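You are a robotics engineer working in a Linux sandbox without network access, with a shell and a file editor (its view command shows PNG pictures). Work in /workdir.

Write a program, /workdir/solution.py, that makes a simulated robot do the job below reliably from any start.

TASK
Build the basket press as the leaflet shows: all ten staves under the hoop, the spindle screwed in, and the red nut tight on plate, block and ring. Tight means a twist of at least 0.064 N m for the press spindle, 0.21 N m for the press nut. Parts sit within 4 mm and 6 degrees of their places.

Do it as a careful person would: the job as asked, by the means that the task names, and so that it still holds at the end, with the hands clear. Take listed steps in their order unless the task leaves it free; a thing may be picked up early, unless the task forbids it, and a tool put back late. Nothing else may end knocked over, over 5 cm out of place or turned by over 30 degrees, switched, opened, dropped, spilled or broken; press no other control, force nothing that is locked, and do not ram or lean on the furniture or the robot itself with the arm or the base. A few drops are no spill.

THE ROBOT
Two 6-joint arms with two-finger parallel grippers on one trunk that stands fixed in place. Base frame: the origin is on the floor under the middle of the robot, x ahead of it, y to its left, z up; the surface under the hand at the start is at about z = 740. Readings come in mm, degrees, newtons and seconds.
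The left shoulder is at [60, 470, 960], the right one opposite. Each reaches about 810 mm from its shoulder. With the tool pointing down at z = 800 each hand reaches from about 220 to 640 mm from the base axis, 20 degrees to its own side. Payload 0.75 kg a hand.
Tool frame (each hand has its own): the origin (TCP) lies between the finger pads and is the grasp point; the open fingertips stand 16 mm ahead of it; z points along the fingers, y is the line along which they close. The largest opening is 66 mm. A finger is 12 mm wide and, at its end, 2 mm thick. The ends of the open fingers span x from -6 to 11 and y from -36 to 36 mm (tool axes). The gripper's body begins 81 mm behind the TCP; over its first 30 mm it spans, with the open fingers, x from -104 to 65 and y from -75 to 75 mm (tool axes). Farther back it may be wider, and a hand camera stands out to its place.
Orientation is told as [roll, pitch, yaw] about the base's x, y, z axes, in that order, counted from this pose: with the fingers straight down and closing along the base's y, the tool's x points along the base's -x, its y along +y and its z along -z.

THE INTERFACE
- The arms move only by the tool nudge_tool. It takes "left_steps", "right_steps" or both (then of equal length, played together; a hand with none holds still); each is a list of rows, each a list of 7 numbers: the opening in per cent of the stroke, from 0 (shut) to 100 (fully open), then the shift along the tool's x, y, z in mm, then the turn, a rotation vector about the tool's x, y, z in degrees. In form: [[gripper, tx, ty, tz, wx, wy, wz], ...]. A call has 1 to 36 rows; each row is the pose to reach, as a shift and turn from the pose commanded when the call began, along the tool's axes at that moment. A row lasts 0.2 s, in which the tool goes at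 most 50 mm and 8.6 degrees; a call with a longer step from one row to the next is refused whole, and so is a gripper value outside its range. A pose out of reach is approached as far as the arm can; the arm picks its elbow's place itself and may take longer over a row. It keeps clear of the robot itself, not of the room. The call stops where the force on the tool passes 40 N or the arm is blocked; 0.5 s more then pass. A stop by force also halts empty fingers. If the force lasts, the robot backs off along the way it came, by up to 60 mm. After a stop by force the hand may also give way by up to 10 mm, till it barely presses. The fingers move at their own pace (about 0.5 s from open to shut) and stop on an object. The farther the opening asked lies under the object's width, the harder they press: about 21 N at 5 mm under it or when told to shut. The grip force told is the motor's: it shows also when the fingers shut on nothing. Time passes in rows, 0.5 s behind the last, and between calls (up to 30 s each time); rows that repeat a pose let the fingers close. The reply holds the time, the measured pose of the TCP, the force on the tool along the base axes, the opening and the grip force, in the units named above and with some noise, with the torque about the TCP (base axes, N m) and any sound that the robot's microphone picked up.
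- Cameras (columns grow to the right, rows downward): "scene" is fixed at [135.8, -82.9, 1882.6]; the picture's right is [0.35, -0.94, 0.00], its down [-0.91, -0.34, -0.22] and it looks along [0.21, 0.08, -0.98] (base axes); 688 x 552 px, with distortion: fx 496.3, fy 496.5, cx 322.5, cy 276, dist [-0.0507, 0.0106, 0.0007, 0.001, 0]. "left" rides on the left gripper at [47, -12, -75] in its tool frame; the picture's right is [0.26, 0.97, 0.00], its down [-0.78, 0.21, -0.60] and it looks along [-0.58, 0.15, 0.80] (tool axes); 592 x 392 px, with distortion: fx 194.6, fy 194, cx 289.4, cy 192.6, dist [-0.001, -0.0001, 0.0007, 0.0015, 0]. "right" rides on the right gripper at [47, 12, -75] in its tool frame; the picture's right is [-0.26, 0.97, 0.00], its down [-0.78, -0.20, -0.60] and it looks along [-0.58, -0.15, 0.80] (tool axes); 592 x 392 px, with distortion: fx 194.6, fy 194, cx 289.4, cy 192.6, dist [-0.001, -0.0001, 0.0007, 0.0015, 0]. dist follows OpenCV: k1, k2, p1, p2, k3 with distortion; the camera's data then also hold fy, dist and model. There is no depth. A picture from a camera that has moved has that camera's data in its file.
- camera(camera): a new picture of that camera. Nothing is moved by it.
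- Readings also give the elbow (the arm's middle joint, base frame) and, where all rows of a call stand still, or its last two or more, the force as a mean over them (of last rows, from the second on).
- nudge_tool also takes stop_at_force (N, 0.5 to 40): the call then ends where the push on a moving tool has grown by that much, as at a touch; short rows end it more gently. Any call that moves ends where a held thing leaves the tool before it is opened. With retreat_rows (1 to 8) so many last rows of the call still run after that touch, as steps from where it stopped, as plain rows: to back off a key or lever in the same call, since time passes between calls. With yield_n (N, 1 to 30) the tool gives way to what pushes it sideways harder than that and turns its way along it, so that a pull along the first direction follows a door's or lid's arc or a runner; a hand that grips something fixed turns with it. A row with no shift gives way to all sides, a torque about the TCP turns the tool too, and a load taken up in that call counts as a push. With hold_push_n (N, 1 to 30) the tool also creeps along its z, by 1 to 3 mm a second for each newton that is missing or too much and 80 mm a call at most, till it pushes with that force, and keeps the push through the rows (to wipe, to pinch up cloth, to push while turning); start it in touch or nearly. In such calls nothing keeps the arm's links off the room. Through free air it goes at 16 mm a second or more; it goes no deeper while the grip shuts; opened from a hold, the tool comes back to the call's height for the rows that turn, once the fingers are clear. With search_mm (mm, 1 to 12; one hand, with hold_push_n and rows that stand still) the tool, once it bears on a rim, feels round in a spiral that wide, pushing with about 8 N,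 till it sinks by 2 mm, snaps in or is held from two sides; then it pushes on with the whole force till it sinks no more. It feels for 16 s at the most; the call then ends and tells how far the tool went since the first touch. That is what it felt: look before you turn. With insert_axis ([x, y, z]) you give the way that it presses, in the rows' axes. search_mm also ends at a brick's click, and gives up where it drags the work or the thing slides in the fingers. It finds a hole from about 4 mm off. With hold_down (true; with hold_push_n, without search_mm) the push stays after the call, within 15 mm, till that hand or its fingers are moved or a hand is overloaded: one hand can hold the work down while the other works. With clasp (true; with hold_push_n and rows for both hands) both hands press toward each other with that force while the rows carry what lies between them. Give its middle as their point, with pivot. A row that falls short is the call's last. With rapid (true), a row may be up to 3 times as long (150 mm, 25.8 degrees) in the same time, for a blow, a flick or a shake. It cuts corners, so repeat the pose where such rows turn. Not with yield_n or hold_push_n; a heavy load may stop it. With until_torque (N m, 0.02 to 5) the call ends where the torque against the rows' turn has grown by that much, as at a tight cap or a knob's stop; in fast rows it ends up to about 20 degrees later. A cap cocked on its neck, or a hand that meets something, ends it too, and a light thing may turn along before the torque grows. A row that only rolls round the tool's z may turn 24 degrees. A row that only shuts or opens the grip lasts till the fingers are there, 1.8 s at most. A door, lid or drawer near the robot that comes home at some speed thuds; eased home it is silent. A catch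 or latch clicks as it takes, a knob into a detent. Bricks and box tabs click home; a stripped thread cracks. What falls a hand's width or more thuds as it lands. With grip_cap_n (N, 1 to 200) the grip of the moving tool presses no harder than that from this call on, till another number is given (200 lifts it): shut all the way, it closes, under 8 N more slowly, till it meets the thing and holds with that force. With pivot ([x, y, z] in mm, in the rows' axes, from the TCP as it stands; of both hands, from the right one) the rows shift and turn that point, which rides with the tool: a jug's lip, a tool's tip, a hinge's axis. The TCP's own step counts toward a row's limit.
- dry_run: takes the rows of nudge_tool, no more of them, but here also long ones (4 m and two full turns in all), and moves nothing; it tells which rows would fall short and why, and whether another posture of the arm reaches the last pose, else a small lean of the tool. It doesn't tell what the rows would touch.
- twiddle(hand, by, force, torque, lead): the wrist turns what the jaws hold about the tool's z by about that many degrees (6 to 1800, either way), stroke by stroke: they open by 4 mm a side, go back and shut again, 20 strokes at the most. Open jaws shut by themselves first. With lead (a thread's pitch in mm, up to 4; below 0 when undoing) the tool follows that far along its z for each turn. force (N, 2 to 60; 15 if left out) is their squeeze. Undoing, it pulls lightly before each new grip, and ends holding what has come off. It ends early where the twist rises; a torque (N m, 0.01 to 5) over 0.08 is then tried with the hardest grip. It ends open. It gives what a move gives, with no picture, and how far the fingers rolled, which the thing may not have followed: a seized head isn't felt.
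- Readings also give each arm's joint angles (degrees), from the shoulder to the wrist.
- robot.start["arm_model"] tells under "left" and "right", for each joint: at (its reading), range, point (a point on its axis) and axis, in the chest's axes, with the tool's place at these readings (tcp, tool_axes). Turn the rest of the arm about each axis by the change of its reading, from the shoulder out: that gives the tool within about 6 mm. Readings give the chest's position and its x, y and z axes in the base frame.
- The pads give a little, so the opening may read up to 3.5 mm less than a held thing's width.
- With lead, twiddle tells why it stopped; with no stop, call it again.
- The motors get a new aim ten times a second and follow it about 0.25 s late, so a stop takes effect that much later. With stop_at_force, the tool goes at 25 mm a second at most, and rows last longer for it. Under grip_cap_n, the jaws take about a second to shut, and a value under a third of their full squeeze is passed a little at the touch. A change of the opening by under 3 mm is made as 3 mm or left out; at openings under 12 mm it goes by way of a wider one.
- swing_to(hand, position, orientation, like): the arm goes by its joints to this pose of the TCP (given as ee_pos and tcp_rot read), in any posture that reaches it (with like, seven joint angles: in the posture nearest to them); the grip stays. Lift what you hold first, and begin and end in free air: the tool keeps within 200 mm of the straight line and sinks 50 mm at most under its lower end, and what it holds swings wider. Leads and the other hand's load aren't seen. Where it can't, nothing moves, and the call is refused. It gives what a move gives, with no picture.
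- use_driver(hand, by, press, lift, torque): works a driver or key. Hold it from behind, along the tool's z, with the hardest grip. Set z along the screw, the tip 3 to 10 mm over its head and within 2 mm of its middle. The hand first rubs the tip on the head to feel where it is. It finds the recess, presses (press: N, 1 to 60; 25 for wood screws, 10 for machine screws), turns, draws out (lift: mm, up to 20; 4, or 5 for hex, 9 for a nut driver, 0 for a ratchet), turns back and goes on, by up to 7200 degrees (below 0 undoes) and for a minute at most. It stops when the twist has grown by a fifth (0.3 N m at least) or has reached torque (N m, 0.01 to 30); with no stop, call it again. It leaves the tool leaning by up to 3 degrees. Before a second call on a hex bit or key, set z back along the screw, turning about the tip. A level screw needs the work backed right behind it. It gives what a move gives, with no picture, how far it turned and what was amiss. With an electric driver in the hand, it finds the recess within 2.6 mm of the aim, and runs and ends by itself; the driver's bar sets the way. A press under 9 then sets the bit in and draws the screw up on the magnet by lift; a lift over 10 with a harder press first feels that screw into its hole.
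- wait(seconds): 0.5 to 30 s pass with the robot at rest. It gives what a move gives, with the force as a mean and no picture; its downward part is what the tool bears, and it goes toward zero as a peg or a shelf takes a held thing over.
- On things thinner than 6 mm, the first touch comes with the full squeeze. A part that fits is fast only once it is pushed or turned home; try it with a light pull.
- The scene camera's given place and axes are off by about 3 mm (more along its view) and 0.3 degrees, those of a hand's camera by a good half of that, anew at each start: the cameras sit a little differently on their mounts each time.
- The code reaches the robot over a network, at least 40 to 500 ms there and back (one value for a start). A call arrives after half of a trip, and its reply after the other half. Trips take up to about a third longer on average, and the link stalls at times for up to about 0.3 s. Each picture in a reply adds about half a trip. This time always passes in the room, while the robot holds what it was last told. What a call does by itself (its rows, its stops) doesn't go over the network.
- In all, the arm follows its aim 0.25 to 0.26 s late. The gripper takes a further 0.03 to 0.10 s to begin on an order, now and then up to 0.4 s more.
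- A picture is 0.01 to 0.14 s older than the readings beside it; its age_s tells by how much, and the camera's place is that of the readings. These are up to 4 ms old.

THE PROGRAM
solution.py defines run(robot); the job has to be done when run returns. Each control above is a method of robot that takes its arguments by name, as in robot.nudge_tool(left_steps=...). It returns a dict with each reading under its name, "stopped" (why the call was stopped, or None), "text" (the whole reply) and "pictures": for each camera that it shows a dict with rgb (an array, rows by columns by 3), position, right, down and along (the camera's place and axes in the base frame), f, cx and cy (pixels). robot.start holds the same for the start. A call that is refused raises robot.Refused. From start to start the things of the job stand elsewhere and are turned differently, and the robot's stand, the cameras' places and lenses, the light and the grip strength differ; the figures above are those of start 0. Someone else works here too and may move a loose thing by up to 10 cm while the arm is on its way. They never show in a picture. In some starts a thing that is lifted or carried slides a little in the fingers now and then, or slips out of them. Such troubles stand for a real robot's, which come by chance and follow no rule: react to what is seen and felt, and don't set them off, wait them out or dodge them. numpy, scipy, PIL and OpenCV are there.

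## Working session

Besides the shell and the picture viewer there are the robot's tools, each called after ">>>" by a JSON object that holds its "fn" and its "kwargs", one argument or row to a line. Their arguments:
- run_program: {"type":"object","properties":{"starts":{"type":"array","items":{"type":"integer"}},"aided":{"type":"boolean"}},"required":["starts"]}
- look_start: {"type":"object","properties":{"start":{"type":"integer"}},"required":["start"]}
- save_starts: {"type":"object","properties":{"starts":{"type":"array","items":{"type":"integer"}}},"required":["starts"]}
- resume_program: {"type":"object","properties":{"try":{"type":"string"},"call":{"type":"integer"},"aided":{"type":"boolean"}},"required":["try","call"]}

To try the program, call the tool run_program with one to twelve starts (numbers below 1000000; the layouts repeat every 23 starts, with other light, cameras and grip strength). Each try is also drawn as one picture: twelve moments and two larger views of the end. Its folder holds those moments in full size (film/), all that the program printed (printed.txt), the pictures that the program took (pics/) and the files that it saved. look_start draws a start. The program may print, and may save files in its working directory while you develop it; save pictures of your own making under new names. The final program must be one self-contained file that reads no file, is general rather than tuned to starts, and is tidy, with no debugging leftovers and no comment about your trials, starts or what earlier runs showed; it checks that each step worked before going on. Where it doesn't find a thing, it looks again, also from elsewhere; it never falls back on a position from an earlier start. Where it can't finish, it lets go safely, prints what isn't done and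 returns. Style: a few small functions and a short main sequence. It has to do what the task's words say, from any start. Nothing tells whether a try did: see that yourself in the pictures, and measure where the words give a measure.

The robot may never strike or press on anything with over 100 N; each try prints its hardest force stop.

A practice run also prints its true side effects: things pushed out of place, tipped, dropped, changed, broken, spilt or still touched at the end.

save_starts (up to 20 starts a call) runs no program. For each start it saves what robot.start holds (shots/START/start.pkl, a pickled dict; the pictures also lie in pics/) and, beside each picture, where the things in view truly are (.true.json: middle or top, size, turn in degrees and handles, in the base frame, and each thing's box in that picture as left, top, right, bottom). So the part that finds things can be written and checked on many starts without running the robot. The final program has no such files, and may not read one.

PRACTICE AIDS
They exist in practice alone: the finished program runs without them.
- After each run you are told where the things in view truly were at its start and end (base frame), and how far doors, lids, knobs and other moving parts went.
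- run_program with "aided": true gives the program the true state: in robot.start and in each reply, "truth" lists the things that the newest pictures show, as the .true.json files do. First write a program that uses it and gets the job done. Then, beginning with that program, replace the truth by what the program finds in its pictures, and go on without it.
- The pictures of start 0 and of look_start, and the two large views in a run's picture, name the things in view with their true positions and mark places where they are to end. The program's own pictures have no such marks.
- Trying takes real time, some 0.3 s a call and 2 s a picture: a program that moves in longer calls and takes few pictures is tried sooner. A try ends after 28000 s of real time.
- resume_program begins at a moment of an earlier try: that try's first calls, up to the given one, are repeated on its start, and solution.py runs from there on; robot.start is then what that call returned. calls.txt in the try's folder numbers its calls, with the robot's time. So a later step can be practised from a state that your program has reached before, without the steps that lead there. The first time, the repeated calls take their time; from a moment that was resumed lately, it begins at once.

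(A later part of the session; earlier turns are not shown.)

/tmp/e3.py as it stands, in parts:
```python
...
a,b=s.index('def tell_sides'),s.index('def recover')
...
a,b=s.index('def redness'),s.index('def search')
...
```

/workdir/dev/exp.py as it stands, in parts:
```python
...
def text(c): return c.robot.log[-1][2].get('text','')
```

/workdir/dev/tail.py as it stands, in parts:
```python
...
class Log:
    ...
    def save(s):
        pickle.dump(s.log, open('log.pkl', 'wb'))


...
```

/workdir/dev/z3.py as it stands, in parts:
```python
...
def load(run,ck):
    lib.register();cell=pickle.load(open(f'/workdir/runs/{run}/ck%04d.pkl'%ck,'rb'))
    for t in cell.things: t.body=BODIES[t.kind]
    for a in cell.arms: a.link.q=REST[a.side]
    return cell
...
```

View /workdir/runs/072_start192/film.png

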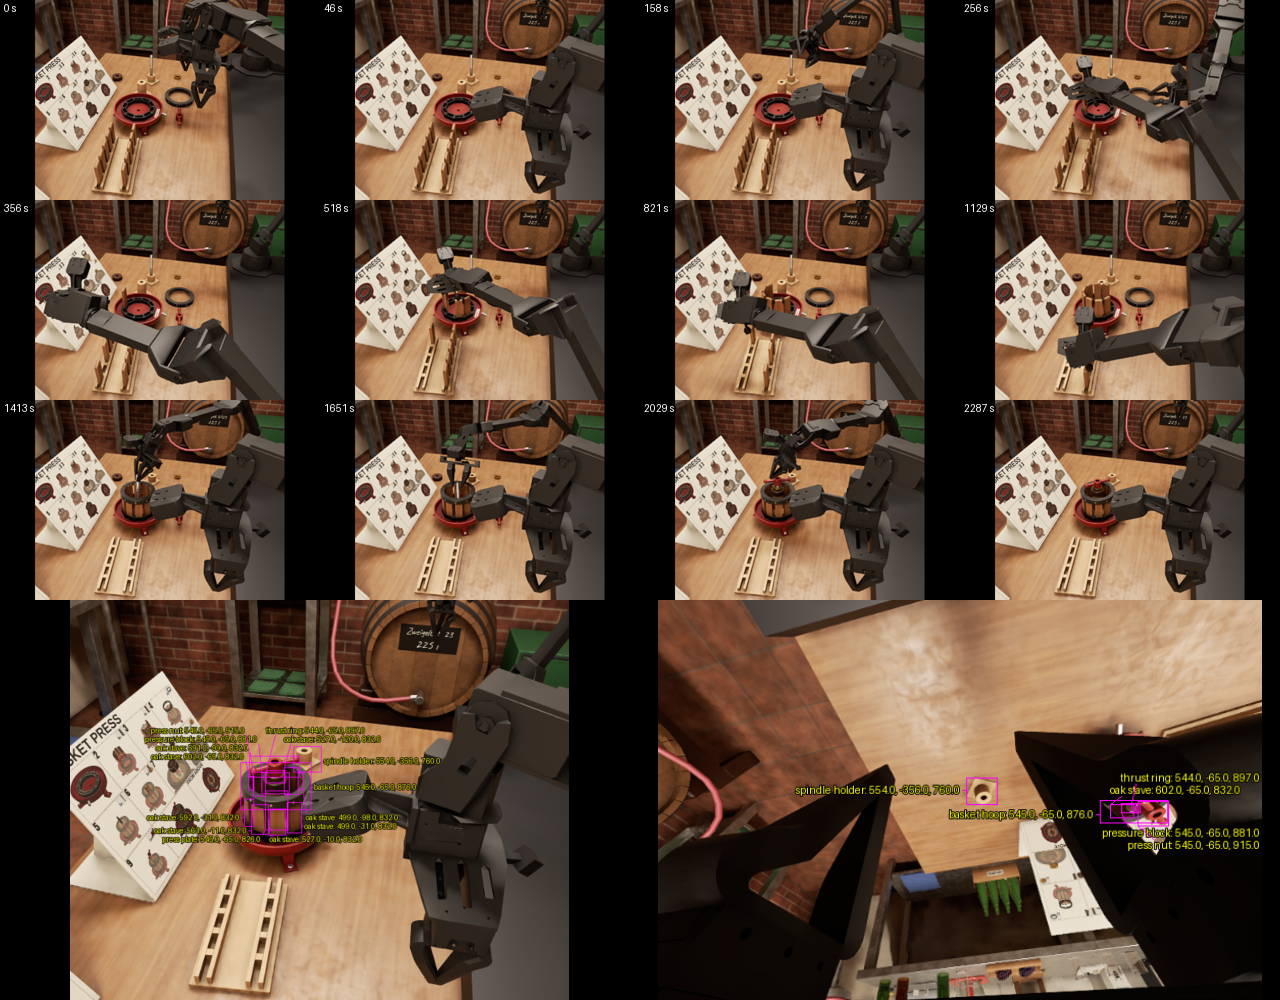

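```bash
cd /workdir; cmp solution.py /tmp/final_2.py && echo same; ls runs/072_start193 runs/072_start193/film; for s in 193 198 194 199 200; do echo == $s; grep -n -i "stop\|force\|block\|left the\|thud" runs/072_start$s/calls.txt | cut -c1-220 | head; done; sed -n 1,187p src/h_screw.py | grep -v "#dbg"
```

```text
same
runs/072_start193:
calls.txt
film
film.png
pics
printed.txt
solution.py

runs/072_start193/film:
00_0s.png
01_46s.png
02_127s.png
03_233s.png
04_329s.png
05_461s.png
06_667s.png
07_922s.png
08_1198s.png
09_1475s.png
10_1728s.png
11_1971s.png
== 193
== 198
== 194
== 199
== 200
# ---------------------------------------------------------------- screwing

PITCH = 2.
SPINDLE_TWIST = .07                                   # N m that show it tight, a little over what is asked
NUT_PUSH = 10.                                        # N on a wing, which makes .35 N m or more
DRAG = 7.                                             # N that the joints' friction feigns at the most
SPINDLE_HOME, NUT_HOME = FLOOR - 10, FLOOR + 120      # heights of their feet over the table when tight
NUT_PLAY = (.3, .3, 1, .2, .2, 12)                    # how well its place is known after a stroke
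CRANK, WING = 38., 17.5                               # where a finger pushes on a wing: radius and height
ABOVE = 42.                                           # how high the fingers are lifted to pass over the wings
FIRST, LAST = radians(275), radians(45)               # bearings between which a stroke on the nut runs


def axle_seat(cell, height, mouth=0, drops=(0,)):
    return Seat(cell.the('base'), flat(0, 0, FLOOR + height), evenly(24), mouth, drops)


def thread_seat(cell, height, sweep, back=0):
    """The start of a thread on the axle. The nut is never turned back on it, as that would undo the spindle."""
    return axle_seat(cell, height, 3.5)._replace(angles=evenly(72), sweep=radians(sweep), back=radians(back))


def height_of(cell, thing):
    return (inv(cell.the('base').pose()) @ thing.pose())[2, 3]


def widest_stroke(cell, spindle):
    """Hand, grip and directions of the fingers (falling) for the longest stroke on the spindle."""
    best, foot = (-np.inf,), spindle.pose()[:3, 3]
    for arm in cell.arms:
        space, ahead = Space(cell, arm, other_at_rest(cell, arm)), heading(foot - SHOULDER[arm.side])
        for grip in GRIPS['spindle']:
            angles = []
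            for angle in ahead + radians(np.arange(90, -91, -5)):
                q = arm.link.solve(flat(*foot, angle) @ grip.tool)
                angles = angles[-20:] + [angle] if strain(q) < 12 and space.gap(q, grip.spread, 6) > 5 else []
                merit, middle = len(angles) - grip.cost / 2, flat(*foot, (angles or [0])[len(angles) // 2]) @ grip.tool
                if merit > best[0] and (not angles or space.way_out(middle, grip.spread, 45) is not None):
                    best = merit, arm, grip, angles
    if len(best[3]) < 7:
        raise Trouble('neither hand can turn the spindle')
    return best[1:]


def screw_spindle(cell, spindle):
    """Turns the spindle stroke by stroke till it is down and tight, and then on till the jaws slip on it."""
    arm, grip, angles = widest_stroke(cell, spindle)
    base, middle, due = cell.the('base'), angles[len(angles) // 2], (height_of(cell, spindle) - SPINDLE_HOME) / PITCH
    angles, tight = np.linspace(angles[0], angles[-1], len(angles) // 3 + 1), False

    def tool(angle):
        return flat(*spindle.pose()[:3, 3], angle) @ grip.tool

    def direction():
        return middle + (heading((arm.link.pose() @ inv(grip.tool))[:, 0]) - middle + pi) % (2 * pi) - pi

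    def stroke(**stops):
        """Takes a new grip and turns. Returns whether the twist has stopped it."""
        nonlocal due
        arm.trace([tool(angle) for angle in angles[::-1] if angle > direction()] or [tool(angles[0])])
        arm.settle(np.zeros(3), tool(angles[0])[:3, 3], 2.5)
        close_on(arm, grip, 'spindle')
        first = direction()
        reached = arm.wring([tool(angle) for angle in angles[1:]], **stops)
        due -= (first - direction()) / (2 * pi)
        spindle.put(flat(0, 0, SPINDLE_HOME + PITCH * max(due, 0)), IN_SEAT['spindle'], base)
        arm.grip(grip.spread)
        return reached

    reach_for(cell, arm, spindle, inv(spindle.pose()) @ tool(middle), grip.spread)
    while not tight and due > -1.7:
        tight = stroke(until_torque=SPINDLE_TWIST) if due < 1 else stroke()
    home = tight and due < .5                         # a twist that rises sooner may come from a crossed thread
    stroke()                                          # the arm springs back at a stop, which eases the thread
    while due > -.4:
        stroke()
    arm.trace([tool(angle) for angle in angles[::-1] if angle < middle] + [tool(middle)])
    leave(cell, arm)
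    if not home:
        confirm(cell, spindle, axle_seat(cell, SPINDLE_HOME - FLOOR), 0, [arm])
    if not tight:
        raise Trouble('the spindle does not feel tight')


class Crank(namedtuple('Crank', 'arm ahead tilt')):
    """A way to push the nut's wings round with shut fingers. Bearings count from the direction ahead."""

    def tool(self, nut, bearing, lift=0.):
        azimuth = self.ahead + np.interp(bearing, (LAST, FIRST), radians([-22, 28]))
        radius = CRANK + 5 * min(cos(bearing), 0) ** 2        # on the near side the fingers' inner edge pushes
        at = nut.pose()[:3, 3] + rot(2, self.ahead + bearing) @ (radius, 0, lift)
        return pose(p=at) @ pinch(azimuth, self.tilt + self.tilt / 8 * cos(bearing), 0, WING)

    def bearing(self, nut):
        """Where the fingers cross the height of the wings."""
        tool = self.arm.link.pose()
        at = (tool @ inv(pinch(heading(tool[:, 2]), np.arccos(-tool[2, 2]), 0, WING)) - nut.pose())[:3, 3]
        return (heading(at) - self.ahead) % (2 * pi)

    def onward(self, nut):
        return -rot(2, self.ahead + self.bearing(nut))[:, 1]

    def push(self, nut):
        return -self.arm.force @ self.onward(nut)


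def best_crank(cell, nut):
    best, least, lifts = None, np.inf, (NUT_HOME - height_of(cell, nut), ABOVE)
    for arm in cell.arms:
        space = Space(cell, arm, other_at_rest(cell, arm), [nut])
        for turn, tilt in product(range(-30, 31, 10), range(15, 66, 5)):
            crank = Crank(arm, heading(nut.pose()[:3, 3] - SHOULDER[arm.side]) + radians(turn), radians(tilt))
            postures = [arm.link.solve(crank.tool(nut, b, lift)) for b in np.linspace(LAST, FIRST, 9) for lift in lifts]
            cost = max(map(strain, postures)) + ((tilt - 25) / 8) ** 2
            if cost < least and min(space.gap(q, 0, 5) for q in postures[::2]) > 3:
                best, least = crank, cost
    if best is None:
        raise Trouble('neither hand can turn the nut')
    return best


def bear_on(crank, nut, drag):
    """Pushes ever harder on a wing that holds the fingers back. Returns whether the nut is tight."""
    force, at, net = 3, crank.bearing(nut), 0
    with suppress(Trouble):
        while at > LAST + radians(10) and force < 3 * NUT_PUSH and net < NUT_PUSH:
            crank.arm.trace([crank.tool(nut, at - radians(3))], force * crank.onward(nut))
            before, at = at, crank.bearing(nut)
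            force += 1 if at > before - radians(6) else 0
            net = max(net, crank.push(nut) - np.interp(at, *zip(*sorted(drag.items()))))
    return net > .8 * NUT_PUSH


def push_wing(crank, nut, bearings, drag):
    """Pushes a wing on step by step. Returns whether the nut is tight.

    drag gathers, by bearing, the push that the joints' friction feigns while the nut turns freely.
    """
    for bearing in bearings:
        crank.arm.trace([crank.tool(nut, bearing + radians(a)) for a in (5, 0)])
        if crank.bearing(nut) > bearing + radians(11) or crank.push(nut) > drag.get(bearing, DRAG) + 4:
            return bear_on(crank, nut, drag)
        drag[bearing] = min(drag.get(bearing, np.inf), crank.push(nut))
    return False


def find_wing(cell, crank, nut):
    """Looks at the nut. Returns the bearing at which the fingers go down behind a wing, and the way left to screw."""
    base = cell.the('base')
    places = [(nut.local() @ flat(0, 0, 0, a), NUT_PLAY, base) for a in radians(range(0, 180, 20))]
    if guess(sight(cell, [crank.arm], base, nut)[0], nut, places, .65) < SEEN:
        raise Trouble('the nut is not where it was')
    entry = FIRST - (FIRST - radians(40) + crank.ahead - heading(nut.pose()[:, 0])) % pi
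    return entry, height_of(cell, nut) - NUT_HOME


def screw_nut(cell, nut):
    """Pushes the nut's wings round, half a turn a stroke, till it is down and tight."""
    crank, base, tight = best_crank(cell, nut), cell.the('base'), False
    arm, steps, drag = crank.arm, np.arange(LAST, FIRST, radians(10))[::-1], {0: DRAG, 2 * pi: DRAG}
    park(cell, cell.other(arm))
    leave(cell, arm)
    arm.grip(0)
    approach(cell, arm, crank.tool(nut, LAST, ABOVE), 6)
    arm.line(crank.tool(nut, LAST, ABOVE))
    for _ in range(24):
        entry, height = find_wing(cell, crank, nut)
        loose, bearings = height > 3.5, steps[steps < entry - .05]
        if tight and not loose:
            return
        arm.trace([crank.tool(nut, bearing, ABOVE) for bearing in np.linspace(LAST, entry, 9)]
                  + [crank.tool(nut, entry, lift) for lift in np.linspace(ABOVE, 0, 4)[1:]])
        if loose:
            arm.trace([crank.tool(nut, bearing) for bearing in bearings[:-1]])
        tight = push_wing(crank, nut, bearings[-1:] if loose else bearings, drag)
        finger = crank.bearing(nut)
        back = min(finger + .25, FIRST)
        arm.trace([crank.tool(nut, back, lift) for lift in np.linspace(0, ABOVE, 4)]
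                  + [crank.tool(nut, bearing, ABOVE) for bearing in np.linspace(back, LAST, 9) if finger > LAST + .2])
        yaw = crank.ahead + finger - radians(18) - heading(base.pose()[:, 0])
        nut.put(flat(0, 0, NUT_HOME + max(height - PITCH / 2, 0), yaw), NUT_PLAY, base)
    raise Trouble('the nut is not tight')
```

```bash
cd /workdir; python3 - <<'E'
import glob,json,numpy as np
from PIL import Image,ImageDraw
tiles=[]
def crop(f,p,label):
    c=json.load(open(f[:-3]+'json'));d=np.array(p)-c['position'];z=d@c['along']
    u,v=c['f']*(d@c['right'])/z+c['cx'],c['f']*(d@c['down'])/z+c['cy'];r=c['f']*120/z
    if z<0 or not(0<u<592 and 0<v<392): return None
    im=Image.open(f).convert('RGB').crop((int(u-r),int(v-r),int(u+r),int(v+r))).resize((340,340),Image.LANCZOS).rotate(180);ImageDraw.Draw(im).text((4,4),label,fill=(0,255,0));return im
fs=sorted(glob.glob('runs/072_start192/pics/*_right.png'),key=lambda f:int(f.split('/')[-1].split('_')[0]))
for f in fs[::-1]:
    c=json.load(open(f[:-3]+'json'))
    if c['position'][1]<-200 and len(tiles)<5 and (im:=crop(f,(545,-65,840),f.split('/')[-1])): tiles.append(im)
while len(tiles)<5: tiles.append(Image.new('RGB',(340,340)))
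for s in range(192,202):
    im=Image.open(sorted(glob.glob(f'runs/072_start{s}/film/*.png'))[-1]).convert('RGB').resize((340,273));ImageDraw.Draw(im).text((4,4),str(s),fill=(0,255,0));tiles.append(im)
S=Image.new('RGB',(1700,340+2*275))
for i,t in enumerate(tiles): S.paste(t,(i%5*340,[0,340,615][i//5]))
S.save('view/a.png')
E
```

```text
(no output)
```

View /workdir/view/a.png

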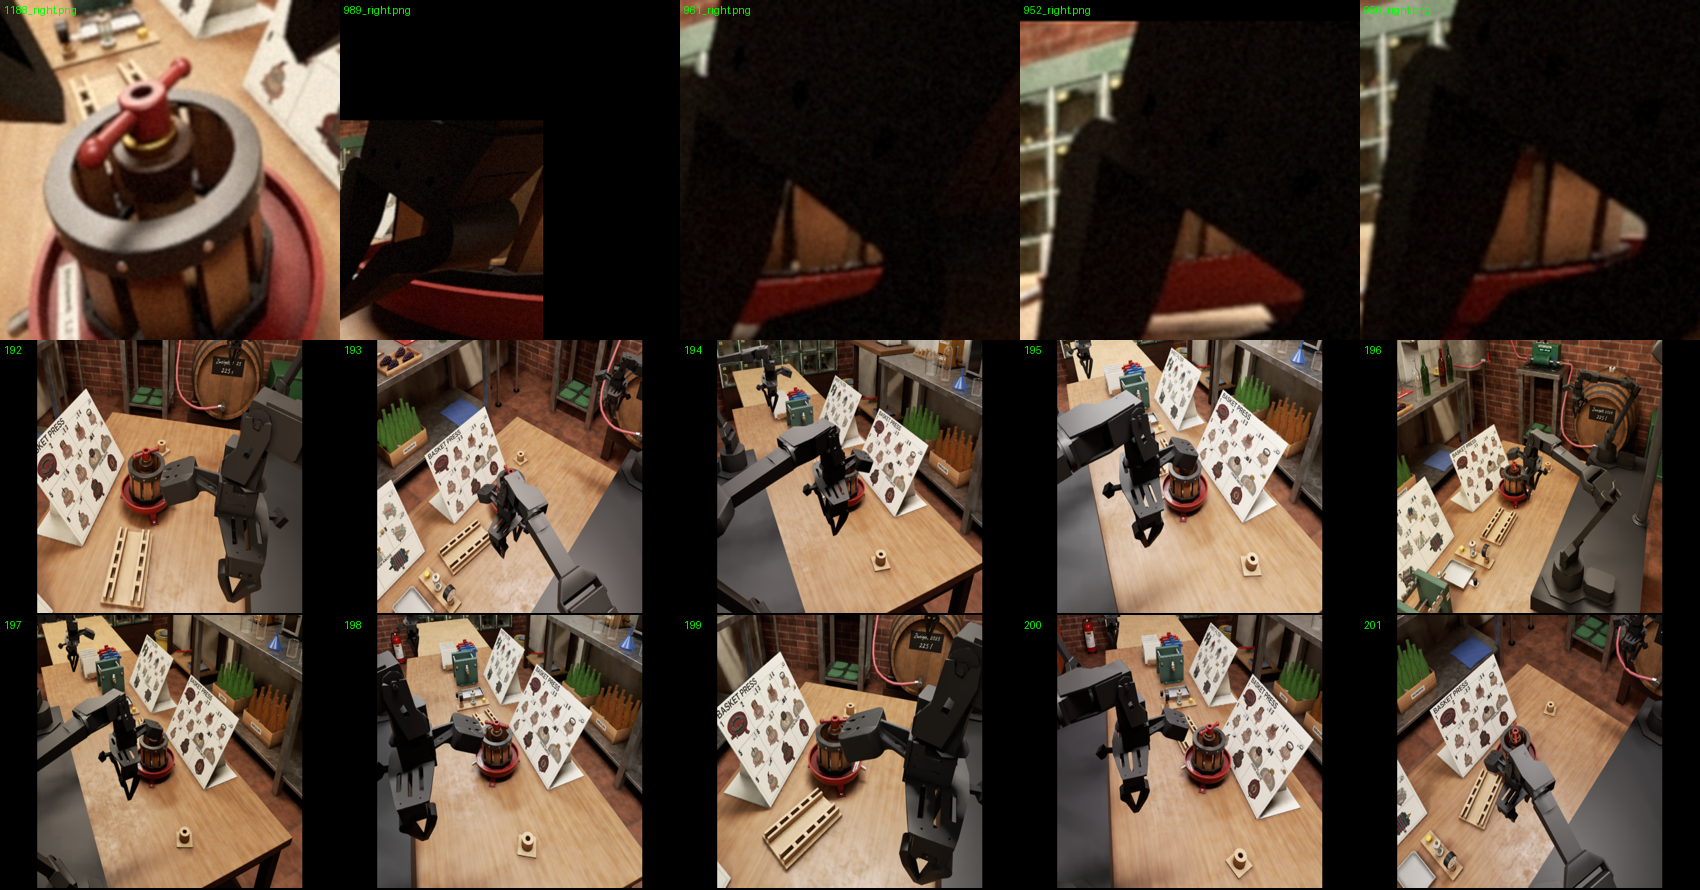

